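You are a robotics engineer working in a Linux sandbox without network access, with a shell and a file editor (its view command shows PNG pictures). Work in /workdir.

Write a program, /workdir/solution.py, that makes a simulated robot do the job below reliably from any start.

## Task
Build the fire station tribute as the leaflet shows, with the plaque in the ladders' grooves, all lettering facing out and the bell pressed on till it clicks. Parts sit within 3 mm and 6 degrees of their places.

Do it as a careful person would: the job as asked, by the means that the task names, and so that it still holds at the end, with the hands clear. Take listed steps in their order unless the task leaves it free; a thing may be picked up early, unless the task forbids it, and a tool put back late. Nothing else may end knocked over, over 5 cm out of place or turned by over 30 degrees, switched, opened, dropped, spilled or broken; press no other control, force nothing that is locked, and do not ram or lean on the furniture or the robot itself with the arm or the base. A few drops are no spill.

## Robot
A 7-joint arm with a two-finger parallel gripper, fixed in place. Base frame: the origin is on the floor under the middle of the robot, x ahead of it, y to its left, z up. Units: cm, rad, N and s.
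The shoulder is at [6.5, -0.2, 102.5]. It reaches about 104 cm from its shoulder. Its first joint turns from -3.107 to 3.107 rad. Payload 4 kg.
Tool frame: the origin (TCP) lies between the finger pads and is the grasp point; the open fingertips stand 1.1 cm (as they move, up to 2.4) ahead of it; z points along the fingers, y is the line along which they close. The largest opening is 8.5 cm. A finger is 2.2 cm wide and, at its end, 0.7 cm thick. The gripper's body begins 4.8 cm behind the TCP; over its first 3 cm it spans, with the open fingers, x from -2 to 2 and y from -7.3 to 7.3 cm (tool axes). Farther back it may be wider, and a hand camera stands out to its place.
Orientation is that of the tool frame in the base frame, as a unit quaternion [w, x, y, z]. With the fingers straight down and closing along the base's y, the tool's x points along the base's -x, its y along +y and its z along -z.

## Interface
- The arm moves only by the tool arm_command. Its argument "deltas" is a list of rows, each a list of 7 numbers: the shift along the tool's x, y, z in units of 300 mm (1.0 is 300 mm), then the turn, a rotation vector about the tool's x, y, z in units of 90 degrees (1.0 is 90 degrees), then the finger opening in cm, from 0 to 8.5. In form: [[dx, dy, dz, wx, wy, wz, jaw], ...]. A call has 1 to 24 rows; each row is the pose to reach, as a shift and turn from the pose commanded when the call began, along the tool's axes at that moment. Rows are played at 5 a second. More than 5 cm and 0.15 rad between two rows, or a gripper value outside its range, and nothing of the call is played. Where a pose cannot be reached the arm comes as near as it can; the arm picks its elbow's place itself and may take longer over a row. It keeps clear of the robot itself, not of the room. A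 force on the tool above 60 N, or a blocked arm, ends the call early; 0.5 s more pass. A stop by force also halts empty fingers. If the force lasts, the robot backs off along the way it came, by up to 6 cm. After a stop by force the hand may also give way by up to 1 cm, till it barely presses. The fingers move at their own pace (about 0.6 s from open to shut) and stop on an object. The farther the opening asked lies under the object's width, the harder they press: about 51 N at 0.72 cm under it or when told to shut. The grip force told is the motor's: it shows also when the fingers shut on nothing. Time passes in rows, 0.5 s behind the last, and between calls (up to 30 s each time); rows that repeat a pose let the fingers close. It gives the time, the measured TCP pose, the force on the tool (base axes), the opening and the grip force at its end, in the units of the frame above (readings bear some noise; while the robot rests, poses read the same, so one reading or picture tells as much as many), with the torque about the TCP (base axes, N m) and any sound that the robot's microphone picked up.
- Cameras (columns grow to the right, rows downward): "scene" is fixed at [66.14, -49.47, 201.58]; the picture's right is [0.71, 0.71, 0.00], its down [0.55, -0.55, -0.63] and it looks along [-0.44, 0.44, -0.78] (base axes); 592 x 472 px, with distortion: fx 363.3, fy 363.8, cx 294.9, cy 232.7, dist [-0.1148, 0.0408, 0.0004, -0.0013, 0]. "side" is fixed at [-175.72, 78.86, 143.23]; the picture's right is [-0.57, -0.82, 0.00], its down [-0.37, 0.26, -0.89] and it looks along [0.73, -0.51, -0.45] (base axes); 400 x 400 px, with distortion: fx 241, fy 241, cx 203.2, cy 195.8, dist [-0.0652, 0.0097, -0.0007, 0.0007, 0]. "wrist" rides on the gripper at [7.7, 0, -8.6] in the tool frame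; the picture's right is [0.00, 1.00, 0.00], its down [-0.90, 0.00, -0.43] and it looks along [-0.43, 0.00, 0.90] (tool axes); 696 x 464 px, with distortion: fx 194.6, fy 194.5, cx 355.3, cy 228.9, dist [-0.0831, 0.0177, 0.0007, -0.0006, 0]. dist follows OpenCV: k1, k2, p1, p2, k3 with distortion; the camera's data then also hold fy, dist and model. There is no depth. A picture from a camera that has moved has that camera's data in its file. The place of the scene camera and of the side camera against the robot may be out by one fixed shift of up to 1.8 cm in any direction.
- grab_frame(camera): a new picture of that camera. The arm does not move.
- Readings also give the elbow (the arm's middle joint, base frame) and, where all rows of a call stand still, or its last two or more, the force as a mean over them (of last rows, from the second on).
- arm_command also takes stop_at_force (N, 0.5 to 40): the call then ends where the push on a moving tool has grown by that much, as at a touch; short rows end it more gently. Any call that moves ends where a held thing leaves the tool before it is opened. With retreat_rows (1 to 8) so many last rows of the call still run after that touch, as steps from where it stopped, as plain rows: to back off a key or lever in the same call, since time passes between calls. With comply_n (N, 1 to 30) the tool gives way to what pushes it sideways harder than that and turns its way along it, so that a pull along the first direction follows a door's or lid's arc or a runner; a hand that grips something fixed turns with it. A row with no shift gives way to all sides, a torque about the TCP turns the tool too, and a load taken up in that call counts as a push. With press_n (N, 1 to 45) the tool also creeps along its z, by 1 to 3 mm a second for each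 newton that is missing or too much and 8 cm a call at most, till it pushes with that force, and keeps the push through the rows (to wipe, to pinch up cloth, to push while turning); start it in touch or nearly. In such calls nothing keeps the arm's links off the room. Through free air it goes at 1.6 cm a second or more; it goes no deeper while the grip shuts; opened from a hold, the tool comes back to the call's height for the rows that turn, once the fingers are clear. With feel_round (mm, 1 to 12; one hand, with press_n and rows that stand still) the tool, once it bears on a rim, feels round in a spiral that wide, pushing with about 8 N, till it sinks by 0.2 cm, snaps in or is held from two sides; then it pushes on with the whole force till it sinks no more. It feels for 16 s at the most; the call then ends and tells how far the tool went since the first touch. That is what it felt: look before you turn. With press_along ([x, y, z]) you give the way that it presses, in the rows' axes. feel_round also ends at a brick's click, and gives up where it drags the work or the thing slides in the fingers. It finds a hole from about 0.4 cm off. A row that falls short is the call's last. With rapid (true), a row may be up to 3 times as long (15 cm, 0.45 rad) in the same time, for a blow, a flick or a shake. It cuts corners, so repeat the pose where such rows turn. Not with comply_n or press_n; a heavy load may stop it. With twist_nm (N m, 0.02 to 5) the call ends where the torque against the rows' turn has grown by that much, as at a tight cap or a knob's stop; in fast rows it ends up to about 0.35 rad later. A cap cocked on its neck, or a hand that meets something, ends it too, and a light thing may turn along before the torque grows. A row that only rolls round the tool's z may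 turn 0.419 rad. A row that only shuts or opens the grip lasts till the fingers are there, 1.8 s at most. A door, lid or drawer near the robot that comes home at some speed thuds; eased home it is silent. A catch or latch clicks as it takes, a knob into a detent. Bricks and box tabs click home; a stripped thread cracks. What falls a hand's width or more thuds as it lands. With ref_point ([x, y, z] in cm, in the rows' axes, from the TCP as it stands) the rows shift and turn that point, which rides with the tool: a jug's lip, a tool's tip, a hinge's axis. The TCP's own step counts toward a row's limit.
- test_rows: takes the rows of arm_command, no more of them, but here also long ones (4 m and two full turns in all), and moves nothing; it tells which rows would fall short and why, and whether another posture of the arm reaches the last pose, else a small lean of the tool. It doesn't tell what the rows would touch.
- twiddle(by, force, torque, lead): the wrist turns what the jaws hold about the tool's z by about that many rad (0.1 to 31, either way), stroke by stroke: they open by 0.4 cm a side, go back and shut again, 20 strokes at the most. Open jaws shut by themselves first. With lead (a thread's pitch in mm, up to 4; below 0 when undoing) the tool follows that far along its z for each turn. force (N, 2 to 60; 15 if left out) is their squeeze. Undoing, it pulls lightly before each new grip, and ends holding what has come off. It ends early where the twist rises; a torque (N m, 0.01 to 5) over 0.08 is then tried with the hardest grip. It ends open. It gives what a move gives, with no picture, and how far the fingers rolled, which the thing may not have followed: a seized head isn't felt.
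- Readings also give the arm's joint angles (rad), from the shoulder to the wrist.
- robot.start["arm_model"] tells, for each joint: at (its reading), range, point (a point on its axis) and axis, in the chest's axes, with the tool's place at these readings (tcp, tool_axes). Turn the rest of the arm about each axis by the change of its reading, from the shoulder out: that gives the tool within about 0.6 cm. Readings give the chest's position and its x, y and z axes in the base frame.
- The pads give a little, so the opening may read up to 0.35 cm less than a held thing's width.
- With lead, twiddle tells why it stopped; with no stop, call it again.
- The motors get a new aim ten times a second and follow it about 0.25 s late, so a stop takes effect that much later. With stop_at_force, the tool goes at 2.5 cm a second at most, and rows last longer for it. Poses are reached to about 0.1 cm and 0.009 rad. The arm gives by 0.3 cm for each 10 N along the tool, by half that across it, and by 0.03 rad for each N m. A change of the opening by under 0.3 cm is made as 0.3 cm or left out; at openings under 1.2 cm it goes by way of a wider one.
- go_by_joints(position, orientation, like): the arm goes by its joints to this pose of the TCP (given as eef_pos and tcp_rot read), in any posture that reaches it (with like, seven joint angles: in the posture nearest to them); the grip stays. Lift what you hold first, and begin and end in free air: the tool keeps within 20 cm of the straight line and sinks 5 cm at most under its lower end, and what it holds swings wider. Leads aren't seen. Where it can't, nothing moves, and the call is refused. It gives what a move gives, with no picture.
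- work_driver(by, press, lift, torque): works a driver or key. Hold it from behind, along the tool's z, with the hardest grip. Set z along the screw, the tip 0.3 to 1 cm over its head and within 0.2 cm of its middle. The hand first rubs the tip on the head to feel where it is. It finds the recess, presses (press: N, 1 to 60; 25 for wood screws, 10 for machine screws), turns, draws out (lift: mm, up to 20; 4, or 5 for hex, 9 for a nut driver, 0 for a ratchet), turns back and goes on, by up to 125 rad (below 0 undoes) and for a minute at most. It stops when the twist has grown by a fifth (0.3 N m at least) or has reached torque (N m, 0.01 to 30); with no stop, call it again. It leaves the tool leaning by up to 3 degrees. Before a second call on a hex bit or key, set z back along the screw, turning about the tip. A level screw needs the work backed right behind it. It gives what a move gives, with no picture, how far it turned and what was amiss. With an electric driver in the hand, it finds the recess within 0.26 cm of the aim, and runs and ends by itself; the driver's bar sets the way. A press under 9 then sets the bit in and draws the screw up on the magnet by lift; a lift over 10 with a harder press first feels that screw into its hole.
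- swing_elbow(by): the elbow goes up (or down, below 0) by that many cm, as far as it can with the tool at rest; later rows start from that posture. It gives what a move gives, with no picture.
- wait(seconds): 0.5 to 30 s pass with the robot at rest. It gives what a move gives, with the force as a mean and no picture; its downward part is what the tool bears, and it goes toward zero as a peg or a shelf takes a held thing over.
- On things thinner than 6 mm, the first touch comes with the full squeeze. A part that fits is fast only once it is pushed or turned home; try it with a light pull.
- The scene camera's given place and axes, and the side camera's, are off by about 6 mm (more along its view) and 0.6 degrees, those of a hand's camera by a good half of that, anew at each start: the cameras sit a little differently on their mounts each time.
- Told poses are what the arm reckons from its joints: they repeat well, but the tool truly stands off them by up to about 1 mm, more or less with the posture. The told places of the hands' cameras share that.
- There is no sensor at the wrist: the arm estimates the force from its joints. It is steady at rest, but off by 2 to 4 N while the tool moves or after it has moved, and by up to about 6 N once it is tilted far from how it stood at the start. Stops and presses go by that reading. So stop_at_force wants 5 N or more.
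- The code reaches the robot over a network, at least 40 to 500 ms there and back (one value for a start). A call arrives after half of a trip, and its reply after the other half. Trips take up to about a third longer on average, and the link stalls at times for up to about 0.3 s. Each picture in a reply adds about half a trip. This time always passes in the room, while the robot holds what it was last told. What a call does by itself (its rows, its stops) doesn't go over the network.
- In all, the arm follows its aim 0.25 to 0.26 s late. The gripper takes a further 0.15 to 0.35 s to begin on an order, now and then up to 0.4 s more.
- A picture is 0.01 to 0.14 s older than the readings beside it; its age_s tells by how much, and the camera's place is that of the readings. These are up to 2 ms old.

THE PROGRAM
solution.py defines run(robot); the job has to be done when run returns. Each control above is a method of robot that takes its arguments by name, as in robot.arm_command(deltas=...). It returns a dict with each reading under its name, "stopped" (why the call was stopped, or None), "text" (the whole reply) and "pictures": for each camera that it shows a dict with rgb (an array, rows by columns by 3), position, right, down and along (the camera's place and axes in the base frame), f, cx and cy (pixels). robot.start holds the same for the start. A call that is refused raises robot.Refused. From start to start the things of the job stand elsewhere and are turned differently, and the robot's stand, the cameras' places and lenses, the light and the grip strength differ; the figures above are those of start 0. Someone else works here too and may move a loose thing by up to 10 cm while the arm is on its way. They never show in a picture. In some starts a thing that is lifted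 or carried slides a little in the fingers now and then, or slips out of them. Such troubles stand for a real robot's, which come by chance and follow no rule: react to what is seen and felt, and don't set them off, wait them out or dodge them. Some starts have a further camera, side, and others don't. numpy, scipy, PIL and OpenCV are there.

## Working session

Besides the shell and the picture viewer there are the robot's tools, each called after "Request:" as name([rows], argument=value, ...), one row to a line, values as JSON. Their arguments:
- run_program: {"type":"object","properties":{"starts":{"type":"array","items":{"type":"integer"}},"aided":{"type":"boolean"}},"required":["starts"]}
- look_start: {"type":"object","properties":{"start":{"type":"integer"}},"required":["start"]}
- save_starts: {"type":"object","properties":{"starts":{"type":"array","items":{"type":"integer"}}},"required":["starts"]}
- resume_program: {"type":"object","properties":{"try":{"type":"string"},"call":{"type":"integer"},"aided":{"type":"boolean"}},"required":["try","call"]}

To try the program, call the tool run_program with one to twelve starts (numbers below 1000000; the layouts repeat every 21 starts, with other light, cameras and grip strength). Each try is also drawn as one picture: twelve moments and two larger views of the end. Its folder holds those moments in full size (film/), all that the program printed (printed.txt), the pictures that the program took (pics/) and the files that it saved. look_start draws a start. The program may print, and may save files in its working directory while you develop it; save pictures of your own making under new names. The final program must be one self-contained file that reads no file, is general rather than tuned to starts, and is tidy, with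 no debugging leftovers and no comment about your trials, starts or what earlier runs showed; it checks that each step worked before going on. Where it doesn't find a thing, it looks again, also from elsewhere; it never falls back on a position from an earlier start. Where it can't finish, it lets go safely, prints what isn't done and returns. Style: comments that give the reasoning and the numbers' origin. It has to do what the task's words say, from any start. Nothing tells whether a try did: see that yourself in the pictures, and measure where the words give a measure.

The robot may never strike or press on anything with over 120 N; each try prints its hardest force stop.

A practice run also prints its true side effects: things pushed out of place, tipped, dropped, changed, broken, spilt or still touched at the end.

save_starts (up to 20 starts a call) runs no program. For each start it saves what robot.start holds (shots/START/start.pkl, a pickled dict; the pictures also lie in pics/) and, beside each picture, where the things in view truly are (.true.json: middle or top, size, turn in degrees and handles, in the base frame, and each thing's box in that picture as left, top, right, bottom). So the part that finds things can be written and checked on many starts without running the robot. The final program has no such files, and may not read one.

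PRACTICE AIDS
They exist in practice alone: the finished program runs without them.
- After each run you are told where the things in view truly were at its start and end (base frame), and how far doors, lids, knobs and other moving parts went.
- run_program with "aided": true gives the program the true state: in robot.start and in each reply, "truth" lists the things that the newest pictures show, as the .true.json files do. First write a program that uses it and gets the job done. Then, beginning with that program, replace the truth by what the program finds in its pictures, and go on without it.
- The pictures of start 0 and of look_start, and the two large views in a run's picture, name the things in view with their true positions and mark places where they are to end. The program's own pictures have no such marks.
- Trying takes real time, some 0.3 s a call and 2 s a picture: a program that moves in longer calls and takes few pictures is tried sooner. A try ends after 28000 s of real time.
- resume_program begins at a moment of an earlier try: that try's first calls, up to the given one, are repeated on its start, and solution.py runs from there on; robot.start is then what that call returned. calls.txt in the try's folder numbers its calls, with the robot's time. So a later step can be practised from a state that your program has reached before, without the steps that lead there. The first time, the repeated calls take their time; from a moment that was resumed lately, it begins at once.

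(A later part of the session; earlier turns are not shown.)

```bash
cd /workdir; ls; cat src/a_geom.py; cat src/b_view.py
```

```text
ba.py
cal0.pkl
cal6.pkl
dev.py
explib.py
pics
runs
shots
solution.py
src
start0
t1.py
t2.py
t3.py
t4.py
t5.py
t6.py
t7.py
tab.py
vis.py
import cv2
import numpy as np
from scipy.spatial.transform import Rotation

# ---------------------------------------------------------------------------------------------
# Poses are 4 x 4 matrices.  Lengths are in cm, and angles in degrees unless they are called rad.
# ---------------------------------------------------------------------------------------------

UP = np.array([0.0, 0.0, 1.0])


def shift(x=0.0, y=0.0, z=0.0):
    pose = np.eye(4)
    pose[:3, 3] = x, y, z
    return pose


def spin(rotvec):
    pose = np.eye(4)
    pose[:3, :3] = Rotation.from_rotvec(np.radians(rotvec)).as_matrix()
    return pose


def rot_x(angle):
    return spin([angle, 0, 0])


def rot_y(angle):
    return spin([0, angle, 0])


def rot_z(angle):
    return spin([0, 0, angle])


def inv(pose):
    return np.linalg.inv(pose)


def apply(pose, points):
    return np.asarray(points, float) @ pose[:3, :3].T + pose[:3, 3]


def step_pose(six):
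    """The pose for a shift and a rotation vector."""
    return shift(*six[:3]) @ spin(six[3:])


def pose_step(pose):
    """The shift and rotation vector of a pose."""
    return np.r_[pose[:3, 3], np.degrees(Rotation.from_matrix(pose[:3, :3]).as_rotvec())]


def wrap(angle):
    return (angle + 180) % 360 - 180


def heading(vector):
    return np.degrees(np.arctan2(vector[1], vector[0]))


def norm(vectors):
    return np.linalg.norm(vectors, axis=-1)


def unit(vectors):
    return vectors / np.maximum(norm(vectors), 1e-12)[..., None]


# ---------------------------------------------------------------------------------------------
# Shapes
# ---------------------------------------------------------------------------------------------

class Shape:
    """A solid as flat faces, with the edges that a camera may see.

    An edge row holds its two ends and the normals of the two faces that meet there.  A crease
    shows from every side; any other edge only where it lies on the outline.
    """

    def __init__(self, faces=(), edges=(), crease=()):
        self.faces = [np.asarray(face, float) for face in faces]
        self.edges = np.asarray(edges, float).reshape(-1, 4, 3)
        self.crease = np.asarray(crease, bool)
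        self._triangles = None

    def __add__(self, other):
        return Shape(self.faces + other.faces, np.r_[self.edges, other.edges],
                     np.r_[self.crease, other.crease])

    def at(self, pose):
        edges = self.edges @ pose[:3, :3].T
        edges[:, :2] += pose[:3, 3]
        return Shape([apply(pose, face) for face in self.faces], edges, self.crease)

    @property
    def triangles(self):
        if self._triangles is None:
            self._triangles = np.array([t for face in self.faces for t in triangulate(face)])
        return self._triangles.reshape(-1, 3, 3)


def triangulate(face):
    """Cuts a flat polygon into triangles by clipping its ears."""
    normal = np.cross(face, np.roll(face, -1, 0)).sum(0) if len(face) > 4 else None
    corners, triangles = list(face), []
    while len(corners) > 3:
        for i in range(len(corners)):
            ear = np.array([corners[i - 2], corners[i - 1], corners[i]])
            if normal is None:
                break
            sides = np.roll(ear, -1, 0) - ear
            inside = np.cross(sides, np.array(corners)[:, None] - ear) @ normal > 1e-9
            if np.cross(sides[0], sides[1]) @ normal > 0 and not inside.all(1).any():
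                break
        triangles.append(ear)
        del corners[i - 1]
    return triangles + [np.array(corners)]


def walls(outline):
    """The corners of an anticlockwise outline, the next corners and the outward normals."""
    a = np.c_[np.asarray(outline, float), np.zeros(len(outline))]
    b = np.roll(a, -1, 0)
    return a, b, unit(np.cross(b - a, UP))


def prism(outline, low, high):
    a, b, out = walls(outline)
    lo, hi = low * UP, high * UP
    faces, edges = [a + hi, (a + lo)[::-1]], []
    for i in range(len(a)):
        faces.append([a[i] + lo, b[i] + lo, b[i] + hi, a[i] + hi])
        edges += [[a[i] + hi, b[i] + hi, out[i], UP], [a[i] + lo, b[i] + lo, out[i], -UP],
                  [a[i] + lo, a[i] + hi, out[i], out[i - 1]]]
    return Shape(faces, edges, [True] * len(edges))


def rim(outline, height):
    """The upper edges of a pocket."""
    a, b, out = walls(outline)
    edges = [[a[i] + height * UP, b[i] + height * UP, -out[i], UP] for i in range(len(a))]
    return Shape([], edges, [True] * len(edges))


def rectangle(length, width, x=0.0, y=0.0):
    return np.array([[-1, -1], [1, -1], [1, 1], [-1, 1]]) * [length / 2, width / 2] + [x, y]


def polygon(radius, sides):
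    angles = 2 * np.pi * np.arange(sides) / sides
    return radius * np.c_[np.cos(angles), np.sin(angles)]


def box(length, width, low, high, x=0.0, y=0.0):
    return prism(rectangle(length, width, x, y), low, high)


def lathe(profile, sides=20):
    """A turned solid from (radius, height) pairs, listed from the bottom up."""
    profile = np.array([(0, profile[0][1]), *profile, (0, profile[-1][1])], float)
    rings = [np.c_[polygon(r, sides), np.full(sides, z)] for r, z in profile]
    between = unit(np.c_[polygon(1, sides) + np.roll(polygon(1, sides), -1, 0), np.zeros(sides)])
    normals = [unit(between * dz - UP * dr) for dr, dz in np.diff(profile, axis=0)]
    faces, edges, crease = [rings[1][::-1], rings[-2]], [], []
    for k in range(1, len(profile) - 1):
        # Where the profile bends by under 50 degrees, the shading hardly changes.
        sharp = normals[k - 1][0] @ normals[k][0] < np.cos(np.radians(50))
        for i in range(sides):
            j = (i + 1) % sides
            edges.append([rings[k][i], rings[k][j], normals[k - 1][i], normals[k][i]])
            crease.append(sharp)
            if k < len(profile) - 2:
                faces.append([rings[k][i], rings[k][j], rings[k + 1][j], rings[k + 1][i]])
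                edges.append([rings[k][i], rings[k + 1][i], normals[k][i], normals[k][i - 1]])
                crease.append(False)
    return Shape(faces, edges, crease)


def hidden(eye, points, triangles):
    """Which points have one of the triangles between them and the eye."""
    if not len(triangles) or not len(points):
        return np.zeros(len(points), bool)
    rays = points - eye
    a, b, c = (triangles - eye).transpose(1, 0, 2)
    volume = np.einsum("ij,ij->i", a, np.cross(b, c))
    keep = np.abs(volume) > 1e-9
    a, b, c, volume = a[keep], b[keep], c[keep], volume[keep]
    # A ray is a blend of the three corner rays; it passes the triangle if no share is negative,
    # and ends behind it if they add up to more than one.  0.5 % spares a point its own faces.
    shares = [rays @ (np.cross(p, q).T / volume) for p, q in ((b, c), (c, a), (a, b))]
    through = (shares[0] >= 0) & (shares[1] >= 0) & (shares[2] >= 0)
    return (through & (sum(shares) > 1.005)).any(1)


# ---------------------------------------------------------------------------------------------
# Pictures, and fitting shapes to their edges
# ---------------------------------------------------------------------------------------------

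# The hand camera in the tool frame, from the robot's description; calibration refines it.
MOUNT = np.eye(4)
MOUNT[:3] = np.c_[[0, 1, 0], unit(np.array([-0.9027, 0, -0.4303])),
                  unit(np.array([-0.4303, 0, 0.9027])), [7.7, 0, -8.6]]


class View:
    """One picture with its camera's pose and lens."""

    def __init__(self, picture):
        axes = np.c_[picture["right"], picture["down"], picture["along"]]
        self.told = shift(*picture["position"])
        self.told[:3, :3] = Rotation.from_matrix(axes).as_matrix()
        self.camera = self.told
        self.tool = self.told @ inv(MOUNT)
        self.focal = np.array([picture["f"], picture.get("fy", picture["f"])])
        self.centre = np.array([picture["cx"], picture["cy"]])
        self.dist = np.asarray(picture.get("dist", np.zeros(5)), float)
        self.rgb = np.asarray(picture["rgb"], np.float32)
        self.fingers = np.zeros((0, 3, 3))

    @property
    def eye(self):
        return self.camera[:3, 3]

    def project(self, points):
        local = (np.asarray(points, float) - self.eye) @ self.camera[:3, :3]
        depth = np.maximum(local[..., 2], 1e-3)
        x, y = (np.clip(local[..., i] / depth, -3, 3) for i in (0, 1))
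        k1, k2, p1, p2, k3 = self.dist
        r2 = x * x + y * y
        gain = 1 + r2 * (k1 + r2 * (k2 + r2 * k3))
        bent = np.stack([x * gain + 2 * p1 * x * y + p2 * (r2 + 2 * x * x),
                         y * gain + 2 * p2 * x * y + p1 * (r2 + 2 * y * y)], -1)
        return bent * self.focal + self.centre

    def inside(self, pixels, margin=2):
        size = np.array(self.rgb.shape[1::-1])
        return ((pixels > margin) & (pixels < size - 1 - margin)).all(-1)

    def sample(self, pixels, image=None):
        """Values at a 2-D array of pixel places."""
        pixels = pixels.astype(np.float32)
        return cv2.remap(self.rgb if image is None else image, pixels[..., 0], pixels[..., 1],
                         cv2.INTER_CUBIC, borderMode=cv2.BORDER_REPLICATE)


def edge_points(view, shape, pose, blockers, spacing=2.0):
    """Points, some pixels apart, on the edges that the view shows: (points, directions)."""
    eye = apply(inv(pose), view.eye)
    a, b, n1, n2 = shape.edges.transpose(1, 0, 2)
    sight = unit(eye - (a + b) / 2)
    front1, front2 = (sight * n1).sum(1) > 0, (sight * n2).sum(1) > 0
    shown = np.where(shape.crease, front1 | front2, front1 != front2)
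    a, b = a[shown], b[shown]
    length = norm(view.project(apply(pose, a)) - view.project(apply(pose, b)))
    count = np.clip(np.round(length / spacing), 1, 60).astype(int)
    owner = np.repeat(np.arange(len(a)), count)
    share = (np.arange(len(owner)) - (np.cumsum(count) - count)[owner] + 0.5) / count[owner]
    points = a[owner] + (b - a)[owner] * share[:, None]
    world = apply(pose, points)
    seen = (view.inside(view.project(world), 6) & ~hidden(eye, points, shape.triangles)
            & ~hidden(view.eye, world, np.r_[blockers, view.fingers]))
    return points[seen], unit(b - a)[owner][seen]


PROFILE_STEP = 0.25


def edge_profiles(view, points, directions, reach):
    """The colour change across each edge point: (pixels, normals, offsets, strengths)."""
    pixels = view.project(points)
    along = unit(view.project(points + 0.01 * directions) - pixels)
    normals = along[:, ::-1] * [1, -1]
    offsets = np.arange(-reach - 0.75, reach + 0.76, PROFILE_STEP)
    line = pixels[:, None] + offsets[None, :, None] * normals[:, None]
    colours = sum(view.sample(line + side * along[:, None]) for side in (-0.9, 0, 0.9)) / 3
    change = colours[:, 6:] - colours[:, :-6]
    return pixels, normals, offsets[3:-3], norm(change) / 1.5


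def edge_peaks(offsets, strengths, width):
    """The strongest change near each point: (offset in pixels, weight)."""
    middle = strengths[:, 1:-1]
    peak = (middle >= strengths[:, :-2]) & (middle > strengths[:, 2:])
    score = middle * peak * np.exp(-0.5 * (offsets[1:-1] / width) ** 2)
    rows, best = np.arange(len(score)), score.argmax(1) + 1
    # The middle of the peak's upper half is steadier under grain than its top.
    height = strengths[rows, best]
    near = np.abs(offsets - offsets[best][:, None]) <= 1.0
    mass = np.maximum(strengths - 0.7 * height[:, None], 0) * near + 1e-9
    found = (mass * offsets).sum(1) / mass.sum(1)
    weight = height ** 2 / (height ** 2 + 12.0 ** 2) * (score.max(1) > 0)
    return found, weight
```

```bash
cd /workdir; cat dev.py; cat ba.py; cat explib.py; cat t7.py; cat tab.py
```

```text
import glob,pickle,json,sys
for f in sorted(glob.glob('/workdir/src/*.py')): exec(compile(open(f).read(),f,'exec'))
def load(f): return pickle.load(open(f,'rb'))
np.set_printoptions(precision=3,suppress=True,linewidth=170)
from dev import *
from scipy.optimize import least_squares
def overlay(view,shape,pose,blockers=np.zeros((0,3,3)),f=3,im=None,col=(0,255,0)):
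    if im is None: im=cv2.resize(view.rgb[:,:,::-1].astype(np.uint8),None,fx=f,fy=f,interpolation=cv2.INTER_CUBIC)
    p,_=edge_points(view,shape,pose,blockers,1.0)
    for q in (view.project(apply(pose,p))+.5)*f-.5: cv2.circle(im,(int(round(q[0])),int(round(q[1]))),int(f>3),col,-1)
    return im
def dark_ok(view,pix):
    m=cv2.dilate((cv2.GaussianBlur(view.rgb,(0,0),1).max(2)<75).astype(np.uint8)&(np.abs(view.rgb[...,0]-view.rgb[...,1])<18),np.ones((9,9),np.uint8))
    return m[np.round(pix[:,1]).astype(int),np.round(pix[:,0]).astype(int)]==0
def adjust(views,build,x0,sig,names,widths=(4,2.5,1.5,1,1),dark=True,verbose=True):
    """build(x) sets the cameras and returns (shape,pose). Topology must not change."""
    x=np.array(x0,float); x0=x.copy(); sig=np.array(sig,float)
    for w in widths:
        sh,pose=build(x); obs=[]
        for v in views:
            P,D=edge_points(v,sh,pose,np.zeros((0,3,3)))
            if len(P)==0: obs.append(None); continue
            a,b=sh.edges[:,0],sh.edges[:,1]; d=b-a
            t=((P[:,None]-a)*d).sum(2)/np.maximum((d*d).sum(1),1e-12); e=norm(P[:,None]-a-t[...,None]*d)+((t<0)|(t>1))
            own=e.argmin(1); t=t[np.arange(len(P)),own]
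            pix,n,off,S=edge_profiles(v,apply(pose,P),D@pose[:3,:3].T,2*w+1)
            f,wt=edge_peaks(off,S,w)
            if dark: wt=wt*dark_ok(v,pix)
            obs.append((own,t,pix+n*f[:,None],n,wt))
        def res(x,split=False):
            sh,pose=build(x); r=[]
            for v,o in zip(views,obs):
                if o is None: r.append(np.zeros(0)); continue
                own,t,q,n,wt=o
                P=sh.edges[own,0]+(sh.edges[own,1]-sh.edges[own,0])*t[:,None]
                r.append(((v.project(apply(pose,P))-q)*n).sum(1))
            return r if split else np.concatenate(r)
        W=np.concatenate([o[4] for o in obs if o is not None])
        for it in range(2):
            r=res(x); J=np.array([(res(x+1e-3*e)-r)/1e-3 for e in np.eye(len(x))]).T
            dx=np.zeros(len(x))
            for k in range(8):
                ww=W/(1+((r+J@dx)/(0.35*w))**2)/0.5**2
                H=J.T@(J*ww[:,None])+np.diag(1/sig**2)
                dx=-np.linalg.solve(H,J.T@(ww*r)+(x-x0)/sig**2)
            x+=dx
    r=res(x); 
    if verbose:
        print('med abs',np.median(np.abs(r[W>.3])), [round(float(np.median(np.abs(a[o[4]>.3]))),2) for a,o in zip(res(x,True),obs) if o is not None])
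        sd=np.sqrt(np.diag(np.linalg.inv(H)))
        print('; '.join(f'{n}={a:.3f}±{s:.3f}' for n,a,s in zip(names,x,sd)))
    return x
def rect(view,pose,ur,vr,ppc):
    u=np.arange(ur[0],ur[1],1/ppc);v=np.arange(vr[1],vr[0],-1/ppc)
    P=np.stack(np.broadcast_arrays(u[None,:],v[:,None],0.0),-1)
    return view.sample(view.project(apply(pose,P)))[:,:,::-1].clip(0,255).astype(np.uint8)
def grid(im,ur,vr,ppc,step=1):
    im=im.copy()
    for u in np.arange(np.ceil(ur[0]),ur[1],step):
        x=int(round((u-ur[0])*ppc)); cv2.putText(im,f'{u:g}',(x+2,12),0,.4,(0,255,0),1)
        for v in np.arange(np.ceil(vr[0]),vr[1],step):
            y=int(round((vr[1]-v)*ppc)); cv2.drawMarker(im,(x,y),(0,255,0),0,5,1)
    for v in np.arange(np.ceil(vr[0]),vr[1],step):
        y=int(round((vr[1]-v)*ppc)); cv2.putText(im,f'{v:g}',(2,y-2),0,.4,(0,255,0),1)
    return im
def tile(ims,n):
    h=max(i.shape[0] for i in ims);w=max(i.shape[1] for i in ims)
    ims=[np.pad(i,((0,h-i.shape[0]),(0,w-i.shape[1]),(0,0))) for i in ims]
    while len(ims)%n: ims.append(ims[0]*0)
    return np.vstack([np.hstack(ims[i:i+n]) for i in range(0,len(ims),n)])
def get6(n):
    M,B=load('cal6.pkl'); d=load(f'runs/006_start6/{n}.pkl'); v=View(d['pic']); v.camera=v.tool@M; v.gap=d['gap']; return v
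def look(view,P,half,size=400,gain=1.0):
    """re-aimed pinhole crop round P with world-up upward"""
    z=unit(np.array(P)-view.eye); x=unit(np.cross(z,UP)); y=np.cross(z,x)
    pose=shift(*P); pose[:3,:3]=np.c_[x,-y,-z]
    return np.clip(rect(view,pose,(-half,half),(-half,half),size/2/half)[:size,:size]*gain,0,255).astype(np.uint8)
import numpy as np, cv2, pickle
from scipy.spatial.transform import Rotation as Rot
def q2R(q): return Rot.from_quat([q[1],q[2],q[3],q[0]]).as_matrix()
def Rz(a): return Rot.from_euler('z',a,degrees=True).as_matrix()
def Rx(a): return Rot.from_euler('x',a,degrees=True).as_matrix()
def Ry(a): return Rot.from_euler('y',a,degrees=True).as_matrix()
def wrap(a): return (a+180)%360-180
FLIP=np.diag([1.,-1,-1])
def tool(yaw,tilt=0,roll=0): return Rz(yaw)@Ry(tilt)@Rx(roll)@FLIP   # tilt>0: hand leans to the camera's side
def azim(p): return np.degrees(np.arctan2(p[1],p[0]-6))
def yaw_of(R): return np.degrees(np.arctan2(R[0,1],-R[1,1]))
class Arm:
    def __init__(s,robot):
        s.r=robot; s.take(robot.start); s.jaw=8.5
    def take(s,o):
        s.last=o; s.p=np.array(o['eef_pos'],float); s.R=q2R(o['tcp_rot']); s.q=np.array(o['joint angles']); return o
    def go(s,p,R=None,jaw=None,step=4.0,hold=1,**kw):
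        R=s.R if R is None else R; p=np.array(p,float)
        if jaw is not None: s.jaw=jaw
        for _ in range(6):
            y0,y1=yaw_of(s.R),yaw_of(R)
            j0=np.degrees(s.q[6]); psi0=j0+wrap(y0-azim(s.p)-j0); psi1=wrap(y1-azim(p))
            dy=psi1-psi0+azim(p)-azim(s.p)
            w=Rot.from_matrix((Rz(dy)@s.R).T@R).as_rotvec()
            d=s.R.T@(p-s.p)
            n=int(max(1,np.ceil(np.linalg.norm(d)/step),np.ceil((np.linalg.norm(w)+abs(np.radians(dy)))/0.14)))
            m=min(n,21)
            rows=[]
            for k in range(1,m+1):
                Rk=s.R.T@Rz(dy*k/n)@s.R@Rot.from_rotvec(w*k/n).as_matrix()
                rows.append([*(d*k/n/30),*(Rot.from_matrix(Rk).as_rotvec()/(np.pi/2)),s.jaw])
            rows+= [rows[-1]]*hold
            o=s.take(s.r.arm_command(deltas=[[float(x) for x in r] for r in rows],**kw))
            if o['stopped']: print('STOP',o['stopped']); return o
            if m==n: break
        e=np.linalg.norm(s.p-p)
        if e>0.4: print('SHORT',e,o['text'])
        return o
    def err(s,p,R): return (s.p-p).round(2),np.degrees(Rot.from_matrix(s.R@R.T).as_rotvec()).round(2)
    def snap(s,name,cam='wrist'):
        o=s.r.grab_frame(camera=cam)
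        pic=o['pictures'][cam]
        d=dict(pic=pic,truth=o.get('truth'),p=s.p,R=s.R,q=s.q,gap=s.last['finger_gap'])
        pickle.dump(d,open(f'{name}.pkl','wb'))
        return o
from ba import *
M,B=load('cal6.pkl')
def tip_ahead(gap): return 1.1+np.sqrt(5.75**2-(gap/2-0.57)**2)-4.4
SIDE=np.eye(4); SIDE[:3,:3]=[[0,0,1],[1,0,0],[0,1,0]]
def slab(outline,half):
    o=cv2.convexHull(np.array(outline,np.float32))[:,0]
    return prism(o,-half,half).at(SIDE)
def finger(gap):
    t=tip_ahead(gap); y=gap/2
    s=slab([(y,t),(y+.7,t),(y+.7,t-3.75),(y,t-3.75)],1.1)
    s+=slab([(y+.7,t-1.5),(y+1.3,t-2.0),(y+3.15,t-4.9),(y+2.9,t-5.6),(y+.2,t-4.9),(y+.2,t-3.8)],1.35)
    s+=slab([(y+.2,t-4.2),(y+1.3,t-4.2),(1.9,-8),(.7,-8)],1.95)
    s+=slab([(y+2,t-5),(y+3.15,t-5),(6.9,-8.5),(3,-8.5)],1.35)
    return s
ims=[]
for g in (8.5,3.4,0):
    v=get6(f'g{g}'); print(v.gap); f=finger(v.gap); sh=f+f.at(rot_z(180))+box(4,4.4,-8,-4.8)
    v.rgb=255*(v.rgb/255)**.6
    ims.append(overlay(v,sh,v.tool,f=3)[700:,330:1750])
cv2.imwrite('pics/m.png',cv2.resize(tile(ims,1),None,fx=.8,fy=.8,interpolation=cv2.INTER_AREA))
import json,pickle,numpy as np
for s in range(20):
    d=pickle.load(open(f'shots/{s}/start.pkl','rb'))
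    T={}
    for c in ['scene','wrist','side']:
        try: 
            for t in json.load(open(f'shots/{s}/pics/000_{c}.true.json'))['things']: T[(t['name'],tuple(t['centre']))]=t
        except Exception as e: print(e)
    b=[t for t in T.values() if 'finished' in t['name']][0]
    a=np.radians(b['yaw']);R=np.array([[np.cos(a),np.sin(a)],[-np.sin(a),np.cos(a)]])
    c=np.array(b['centre'][:2])-R.T@[21.5,-4]
    print('==',s,d['eef_pos'],d['tcp_rot'],'base',c.round(1),b['centre'][2],b['yaw'], d['chest position'], [(k,v['rgb'].shape[:2],v['f']) for k,v in d['pictures'].items()])
    o=''
    for t in sorted(T.values(),key=lambda t:t['name']):
        p=R@(np.array(t['centre'][:2])-c)
        o+=f" {t['name'].replace('model ','').replace('number ','').replace('name ','')[:9]} {p[0]:.1f},{p[1]:.1f},{(t['yaw']-b['yaw']+180)%360-180:.0f};"
    print(o)
```

View /workdir/start0/pics/000_scene.png

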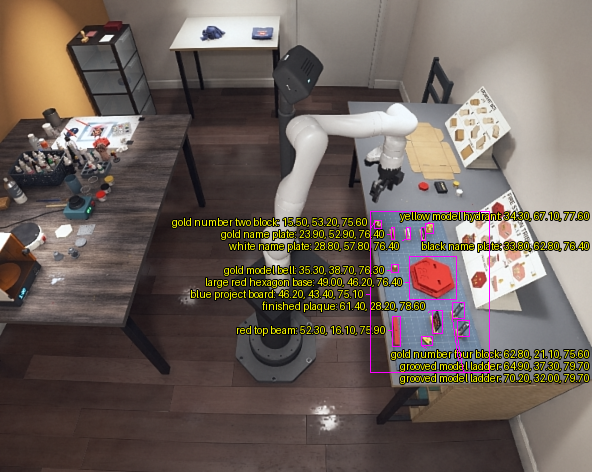

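```bash
cd /workdir; python tab.py; cat solution.py | tail -60; ls runs/006_start6 | head -80
```

```text
== 0 [21.26, 38.74, 109.49] [0.0, 0.0, 1.0, 0.0] base [49.  46.2] 78.6 -45.0 [-0.02, -0.0, 102.48] [('scene', (472, 592), 363.3), ('wrist', (464, 696), 194.6), ('side', (400, 400), 241.0)]
 black pla -22.5,0.9,0; blue proj 0.0,-4.0,0; finished  21.5,-4.0,0; gold bell -4.4,-15.0,172; gold plat -22.5,-13.1,0; gold four 27.5,-8.0,152; gold two  -28.6,-18.8,-48; grooved l 17.5,4.9,0; grooved l 25.0,4.9,0; large red 0.0,-0.0,0; red top b 23.6,-19.0,-5; white pla -22.5,-6.1,0; yellow hy -25.2,4.3,78;
== 1 [45.98, -1.33, 102.22] [0.0, 0.002, 1.0, 0.0] base [45.4 42.6] 78.6 -45.0 [0.01, -0.0, 102.48] [('scene', (472, 592), 309.0), ('wrist', (464, 696), 194.6), ('side', (400, 400), 261.6)]
 black pla -22.5,1.1,0; finished  21.5,-4.0,0; gold bell 29.6,3.2,73; gold plat -22.5,-12.9,0; gold four 26.7,-10.9,76; gold two  -14.3,-20.1,-63; grooved l 17.5,5.1,0; grooved l 25.0,5.1,0; red top b 10.1,-19.8,163; white pla -22.5,-6.0,0; yellow hy -29.9,5.1,-70;
== 2 [40.71, 21.48, 109.38] [-0.001, 0.0, 1.0, 0.001] base [49.  46.2] 78.6 -45.0 [-0.0, 0.01, 102.48] [('scene', (472, 592), 347.5), ('wrist', (464, 696), 194.6), ('side', (400, 400), 303.4)]
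 black pla -22.5,0.9,0; blue proj 0.0,-4.0,0; finished  21.5,-4.0,0; gold bell 24.5,-15.4,140; gold plat -22.5,-13.1,0; gold four -13.2,-21.2,17; gold two  -30.8,-11.6,154; grooved l 17.5,4.9,0; grooved l 25.0,4.9,0; large red 0.0,-0.0,0; red top b 7.6,-13.8,-25; white pla -22.5,-6.1,0; yellow hy -29.6,6.6,-102;
== 3 [8.59, 46.57, 104.4] [0.0, 0.0, 1.0, 0.0] base [56.  46.1] 78.6 -45.0 [0.01, 0.0, 102.48] [('scene', (472, 592), 417.9), ('wrist', (464, 696), 194.6), ('side', (400, 400), 387.9)]
 black pla -22.5,1.1,0; finished  21.5,-4.0,0; gold bell 14.1,-18.7,-39; gold plat -22.5,-12.9,0; gold four -3.7,-21.0,23; gold two  -22.1,-9.7,-78; grooved l 17.5,5.1,0; grooved l 25.0,5.1,0; red top b 30.9,-6.5,-57; white pla -22.5,-6.0,0; yellow hy -13.2,-1.5,54;
== 4 [41.63, 19.57, 104.9] [0.0, 0.001, 1.0, 0.0] base [52.5 35.5] 78.6 -45.0 [0.01, 0.0, 102.49] [('scene', (472, 592), 303.1), ('wrist', (464, 696), 194.6), ('side', (400, 400), 266.9)]
 black pla -22.6,1.0,0; blue proj 0.0,-4.0,0; finished  21.5,-4.0,0; gold bell -5.6,-19.8,-144; gold plat -22.6,-13.0,0; gold four -16.0,-1.2,135; gold two  -15.8,-17.2,-138; grooved l 17.5,5.0,0; grooved l 25.0,5.0,0; large red -0.1,0.0,0; red top b 20.6,-13.4,-30; white pla -22.5,-6.0,0; yellow hy -21.3,4.8,-46;
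== 5 [24.68, 38.8, 108.39] [0.0, 0.0, 1.0, 0.0] base [45.4 42.6] 78.6 -45.0 [-0.01, -0.01, 102.47] [('scene', (472, 592), 479.0), ('wrist', (464, 696), 194.6), ('side', (400, 400), 428.6)]
 black pla -22.5,1.1,0; blue proj 0.0,-4.0,0; finished  21.5,-4.0,0; gold plat -22.5,-12.9,0; gold four 30.6,11.9,6; gold two  13.3,-17.9,43; grooved l 17.5,5.1,0; grooved l 25.0,5.1,0; large red 0.1,0.0,0; red top b 18.7,-1.2,2; white pla -22.5,-6.0,0; yellow hy -17.5,-19.1,7;
== 6 [53.6, -9.23, 101.3] [0.001, -0.001, 1.0, -0.001] base [45.4 35.5] 78.6 -45.0 [0.01, 0.01, 102.49] [('scene', (472, 592), 334.7), ('wrist', (464, 696), 194.6), ('side', (400, 400), 311.6)]
 black pla -22.5,1.1,0; finished  21.5,-4.0,0; gold bell 29.2,-5.2,102; gold plat -22.5,-12.9,0; gold four -15.7,-2.0,-99; gold two  -31.7,-5.4,-83; grooved l 17.5,5.1,0; grooved l 25.0,5.1,0; red top b 23.5,-13.6,-60; white pla -22.5,-6.0,0; yellow hy -30.2,-11.7,-132;
== 7 [45.18, -8.51, 109.02] [0.0, 0.0, 1.0, 0.0] base [45.4 35.5] 78.6 -45.0 [0.03, 0.02, 102.46] [('scene', (472, 592), 327.6), ('wrist', (464, 696), 194.6), ('side', (400, 400), 266.6)]
 black pla -22.5,1.1,0; finished  21.5,-4.0,0; gold bell 26.0,-13.8,-93; gold plat -22.5,-12.9,0; gold four 14.7,-19.8,-120; gold two  -28.2,-2.9,-71; grooved l 17.5,5.1,0; grooved l 25.0,5.1,0; red top b 4.8,-17.2,1; white pla -22.5,-6.0,0; yellow hy -20.8,8.2,131;
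== 8 [31.57, 33.42, 109.59] [0.0, 0.0, 1.0, 0.0] base [59.6 42.6] 78.6 -45.0 [-0.01, -0.0, 102.47] [('scene', (472, 592), 433.5), ('wrist', (464, 696), 194.6), ('side', (400, 400), 505.9)]
 black pla -22.6,1.0,0; blue proj 0.0,-4.0,0; finished  21.5,-4.0,0; gold bell 15.8,-18.4,-22; gold plat -22.6,-13.0,0; gold four 28.9,-14.9,-117; gold two  -24.2,-9.5,2; grooved l 17.5,5.0,0; grooved l 25.0,5.0,0; large red -0.1,0.0,0; red top b 20.8,-16.2,90; white pla -22.6,-6.1,0; yellow hy 5.9,-18.7,-108;
== 9 [45.97, -2.13, 107.14] [0.001, 0.001, 1.0, 0.0] base [41.9 46.2] 78.6 -45.0 [-0.01, -0.01, 102.49] [('scene', (472, 592), 355.3), ('wrist', (464, 696), 194.6), ('side', (400, 400), 456.9)]
 black pla -22.5,0.9,0; finished  21.5,-4.0,0; gold bell 31.3,-4.5,130; gold plat -22.5,-13.1,0; gold four 26.2,-9.4,-9; gold two  -14.2,0.0,71; grooved l 17.5,4.9,0; grooved l 25.0,4.9,0; red top b 0.0,-15.0,0; white pla -22.4,-6.1,0; yellow hy -32.2,-6.9,34;
== 10 [46.0, -1.48, 105.31] [0.001, 0.001, 1.0, 0.0] base [49.  46.2] 78.6 -45.0 [-0.02, 0.01, 102.49] [('scene', (472, 592), 462.4), ('wrist', (464, 696), 194.6), ('side', (400, 400), 246.6)]
 black pla -22.5,0.9,0; finished  21.5,-4.0,0; gold bell 5.3,-14.3,-2; gold plat -22.5,-13.1,0; gold four 13.7,-16.0,-89; gold two  -23.9,-3.0,-77; grooved l 17.5,4.9,0; grooved l 25.0,4.9,0; red top b 15.9,-3.2,-92; white pla -22.5,-6.1,0; yellow hy -20.5,6.3,-15;
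== 11 [12.45, 35.46, 108.5] [0.0, 0.0, 1.0, 0.0] base [45.4 42.6] 78.6 -45.0 [0.0, -0.01, 102.48] [('scene', (472, 592), 458.3), ('wrist', (464, 696), 194.6), ('side', (400, 400), 217.4)]
 black pla -22.5,1.1,0; finished  21.5,-4.0,0; gold plat -22.5,-12.9,0; gold four -2.5,-18.9,-1; gold two  -14.6,-12.1,78; grooved l 17.5,5.1,0; grooved l 25.0,5.1,0; red top b 26.6,-0.7,-2; white pla -22.5,-6.0,0; yellow hy -29.1,-3.6,-19;
== 12 [25.12, 38.52, 99.69] [0.0, 0.0, 1.0, 0.0] base [49.  46.2] 78.6 -45.0 [-0.02, -0.01, 102.49] [('scene', (472, 592), 349.2), ('wrist', (464, 696), 194.6), ('side', (400, 400), 283.6)]
 black pla -22.5,0.9,0; blue proj 0.0,-4.0,0; finished  21.5,-4.0,0; gold bell 1.4,-16.0,-84; gold plat -22.5,-13.1,0; gold four 32.9,-3.4,-126; gold two  -18.4,-18.3,-98; grooved l 17.5,4.9,0; grooved l 25.0,4.9,0; large red 0.0,-0.0,0; red top b 26.1,-19.1,-172; white pla -22.5,-6.1,0; yellow hy -13.2,-4.2,-89;
== 13 [54.32, 1.49, 100.13] [0.0, 0.0, 1.0, 0.0] base [45.4 35.5] 78.6 -45.0 [-0.0, -0.02, 102.48] [('scene', (472, 592), 341.0), ('wrist', (464, 696), 194.6), ('side', (400, 400), 390.5)]
 black pla -22.5,1.1,0; blue proj 0.0,-4.0,0; finished  21.5,-4.0,0; gold bell 32.0,0.9,-164; gold plat -22.5,-12.9,0; gold four 24.7,-11.3,-88; grooved l 17.5,5.1,0; grooved l 25.0,5.1,0; large red 0.0,0.1,0; red top b 16.2,-12.4,93; white pla -22.5,-6.0,0; yellow hy -21.6,6.2,5;
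== 14 [45.67, 9.57, 104.72] [0.0, 0.0, 1.0, 0.0] base [41.9 46.2] 78.6 -45.0 [0.01, -0.01, 102.47] [('scene', (472, 592), 475.4), ('wrist', (464, 696), 194.6), ('side', (400, 400), 230.5)]
 black pla -22.5,0.9,0; finished  21.5,-4.0,0; gold bell 28.9,-3.9,44; gold plat -22.5,-13.1,0; gold four -0.1,-17.1,-18; gold two  -22.0,4.7,1; grooved l 17.5,4.9,0; grooved l 25.0,4.9,0; red top b 18.0,-16.4,89; white pla -22.4,-6.1,0; yellow hy -31.7,-5.6,-142;
== 15 [10.76, 44.72, 101.34] [0.002, 0.0, 1.0, 0.002] base [45.4 49.7] 78.6 -45.0 [0.01, -0.0, 102.49] [('scene', (472, 592), 330.1), ('wrist', (464, 696), 194.6), ('side', (400, 400), 268.0)]
 black pla -22.4,1.0,0; blue proj 0.0,-4.0,0; finished  21.5,-4.0,0; gold bell 29.6,-12.4,-33; gold plat -22.4,-13.0,0; gold four 28.1,12.3,137; gold two  -15.6,-9.5,77; grooved l 17.5,5.1,0; grooved l 25.0,5.1,0; large red 0.1,0.0,0; red top b 7.4,-15.5,153; white pla -22.5,-6.0,0; yellow hy -27.6,5.8,123;
== 16 [43.87, 13.8, 100.99] [0.0, -0.001, 1.0, 0.0] base [49.  46.2] 78.6 -45.0 [0.0, -0.0, 102.49] [('scene', (472, 592), 301.0), ('wrist', (464, 696), 194.6), ('side', (400, 400), 379.6)]
 black pla -22.5,0.9,0; blue proj 0.0,-4.0,0; finished  21.5,-4.0,0; gold bell 16.6,-19.5,-126; gold plat -22.5,-13.1,0; gold four 27.8,-16.8,-151; gold two  -19.9,8.0,-170; grooved l 17.5,4.9,0; grooved l 25.0,4.9,0; large red 0.0,-0.0,0; red top b -1.8,-13.4,-5; white pla -22.5,-6.1,0; yellow hy -19.2,-19.8,129;
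== 17 [30.51, 32.44, 108.36] [0.0, 0.0, 1.0, 0.0] base [41.9 46.1] 78.6 -45.0 [-0.01, 0.01, 102.49] [('scene', (472, 592), 343.5), ('wrist', (464, 696), 194.6), ('side', (400, 400), 507.4)]
 black pla -22.6,1.0,0; blue proj 0.0,-4.0,0; finished  21.5,-4.0,0; gold bell 5.6,-16.9,102; gold plat -22.6,-13.0,0; gold four -14.1,-18.9,71; gold two  -5.3,-16.9,141; grooved l 17.5,5.0,0; grooved l 25.0,5.0,0; large red -0.1,0.0,0; red top b 14.4,-2.5,-94; white pla -22.5,-6.0,0; yellow hy -24.8,-2.8,4;
== 18 [30.2, 38.67, 100.68] [0.0, 0.001, 1.0, 0.001] base [49.  46.2] 78.6 -45.0 [-0.01, -0.02, 102.48] [('scene', (472, 592), 392.9), ('wrist', (464, 696), 194.6), ('side', (400, 400), 244.7)]
 black pla -22.5,0.9,0; blue proj 0.0,-4.0,0; finished  21.5,-4.0,0; gold bell 28.0,-5.1,-23; gold plat -22.5,-13.1,0; gold four 28.3,9.7,-64; gold two  -32.2,1.5,126; grooved l 17.5,4.9,0; grooved l 25.0,4.9,0; large red 0.0,-0.0,0; red top b 2.1,-18.6,151; white pla -22.5,-6.1,0; yellow hy -29.6,-18.8,-158;
== 19 [18.35, 42.15, 108.2] [0.0, 0.001, 1.0, 0.0] base [56.  39.1] 78.6 -45.0 [0.01, 0.03, 102.47] [('scene', (472, 592), 374.3), ('wrist', (464, 696), 194.6), ('side', (400, 400), 344.5)]
 black pla -22.4,1.0,0; finished  21.5,-4.0,0; gold bell -2.5,-14.2,-34; gold plat -22.4,-13.0,0; gold four 29.6,-1.2,-179; gold two  -32.0,-0.6,115; grooved l 17.5,5.1,0; grooved l 25.0,5.1,0; red top b -21.8,-19.7,-15; white pla -22.5,-6.0,0; yellow hy -16.3,-5.7,-128;
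        s.r=robot; s.take(robot.start); s.jaw=8.5
    def take(s,o):
        s.last=o; s.p=np.array(o['eef_pos'],float); s.R=q2R(o['tcp_rot']); s.q=np.array(o['joint angles']); return o
    def go(s,p,R=None,jaw=None,step=4.0,hold=1,**kw):
        R=s.R if R is None else R; p=np.array(p,float)
        if jaw is not None: s.jaw=jaw
        for _ in range(6):
            y0,y1=yaw_of(s.R),yaw_of(R)
            j0=np.degrees(s.q[6]); psi0=j0+wrap(y0-azim(s.p)-j0); psi1=wrap(y1-azim(p))
            dy=psi1-psi0+azim(p)-azim(s.p)
            w=Rot.from_matrix((Rz(dy)@s.R).T@R).as_rotvec()
            d=s.R.T@(p-s.p)
            n=int(max(1,np.ceil(np.linalg.norm(d)/step),np.ceil((np.linalg.norm(w)+abs(np.radians(dy)))/0.14)))
            m=min(n,21)
            rows=[]
            for k in range(1,m+1):
                Rk=s.R.T@Rz(dy*k/n)@s.R@Rot.from_rotvec(w*k/n).as_matrix()
                rows.append([*(d*k/n/30),*(Rot.from_matrix(Rk).as_rotvec()/(np.pi/2)),s.jaw])
            rows+= [rows[-1]]*hold
            o=s.take(s.r.arm_command(deltas=[[float(x) for x in r] for r in rows],**kw))
            if o['stopped']: print('STOP',o['stopped']); return o
            if m==n: break
        e=np.linalg.norm(s.p-p)
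        if e>0.4: print('SHORT',e,o['text'])
        return o
    def err(s,p,R): return (s.p-p).round(2),np.degrees(Rot.from_matrix(s.R@R.T).as_rotvec()).round(2)
    def snap(s,name,cam='wrist'):
        o=s.r.grab_frame(camera=cam)
        pic=o['pictures'][cam]
        d=dict(pic=pic,truth=o.get('truth'),p=s.p,R=s.R,q=s.q,gap=s.last['finger_gap'])
        pickle.dump(d,open(f'{name}.pkl','wb'))
        return o
def run(robot):
    a=Arm(robot)
    B=Rz(-45); O=np.array([45.45,35.55,74.9])
    def T(yaw,tilt=0): return tool(yaw-45,tilt)
    def W(u,v,z): return O+B@np.array([u,v,z])
    def up(z=15): a.go([*a.p[:2],74.9+z])
    a.go(W(0,-4,22),T(180))
    for i,(u,v,z,y,t) in enumerate([(0,0,8,180,0),(0,0,8,90,0),(0,0,8,0,0),(0,0,8,-60,0),(0,-2,8,0,-25),(0,-2,8,180,25),(3,-7,5,180,0),(0,-4,5,240,0),(0,-4,5,-60,0)]):
        a.go(W(u,v,z),T(y,t)); a.snap(f'b{i}')
    a.go(W(0,0,8),T(90))
    for g in (8.5,6,3.4,1.5,0):
        a.go(W(0,0,8),T(90),jaw=g,hold=5); a.snap(f'g{g}')
    a.go(W(0,0,8),T(90),jaw=8.5,hold=5)
    def around(name,u,v,z,views,zs=15):
        for i,(y,t,back) in enumerate(views):
            d=np.array([np.cos(np.radians(y)),np.sin(np.radians(y))])*back
            if i==0: up(zs); a.go(W(u-d[0],v-d[1],zs),T(y,t))
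            a.go(W(u-d[0],v-d[1],z),T(y,t)); a.snap(f'{name}{i}')
    V=[(180,0,5),(90,0,5),(0,0,5),(0,25,4),(180,25,4),(230,25,4)]
    around('four',-15.7,-2,4.6,[(90,0,5),(180,0,3),(0,0,3),(180,20,3),(230,20,3)])
    around('two',-31.7,-5.4,3.5,[(90,0,2),(0,0,5),(-30,0,5),(20,20,4)])
    around('hyd',-30.2,-11.7,7,[(180,0,5),(90,0,5),(0,0,5),(0,30,2),(180,30,2),(230,30,2),(230,45,-1),(170,45,-1)])
    around('plate',-22.5,-6,6,[(0,0,3),(180,0,3),(230,25,0),(-40,25,0),(90,0,0)])
    around('lad',17.5,5,11.2,[(180,0,6),(90,0,6),(0,0,6),(0,25,5),(180,25,5),(230,25,5),(230,40,3),(-60,40,3)],16)
    around('plq',21.5,-4,11,[(180,0,6),(0,0,6),(230,25,3),(-60,25,3)],16)
    around('bell',29.2,-5.2,4.2,[(0,0,2),(-40,0,3),(-40,25,2)],16)
    around('beam',23.5,-13.6,4,[(180,0,3),(-50,0,2),(-50,25,2),(210,25,2)],16)
    up(20)
b0.pkl
b1.pkl
b2.pkl
b3.pkl
b4.pkl
b5.pkl
b6.pkl
b7.pkl
b8.pkl
beam0.pkl
beam1.pkl
beam2.pkl
beam3.pkl
bell0.pkl
bell1.pkl
bell2.pkl
calls.txt
film
film.png
four0.pkl
four1.pkl
four2.pkl
four3.pkl
four4.pkl
g0.pkl
g1.5.pkl
g3.4.pkl
g6.pkl
g8.5.pkl
hyd0.pkl
hyd1.pkl
hyd2.pkl
hyd3.pkl
hyd4.pkl
hyd5.pkl
hyd6.pkl
hyd7.pkl
lad0.pkl
lad1.pkl
lad2.pkl
lad3.pkl
lad4.pkl
lad5.pkl
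lad6.pkl
lad7.pkl
pics
plate0.pkl
plate1.pkl
plate2.pkl
plate3.pkl
plate4.pkl
plq0.pkl
plq1.pkl
plq2.pkl
plq3.pkl
printed.txt
solution.py
two0.pkl
two1.pkl
two2.pkl
two3.pkl
```

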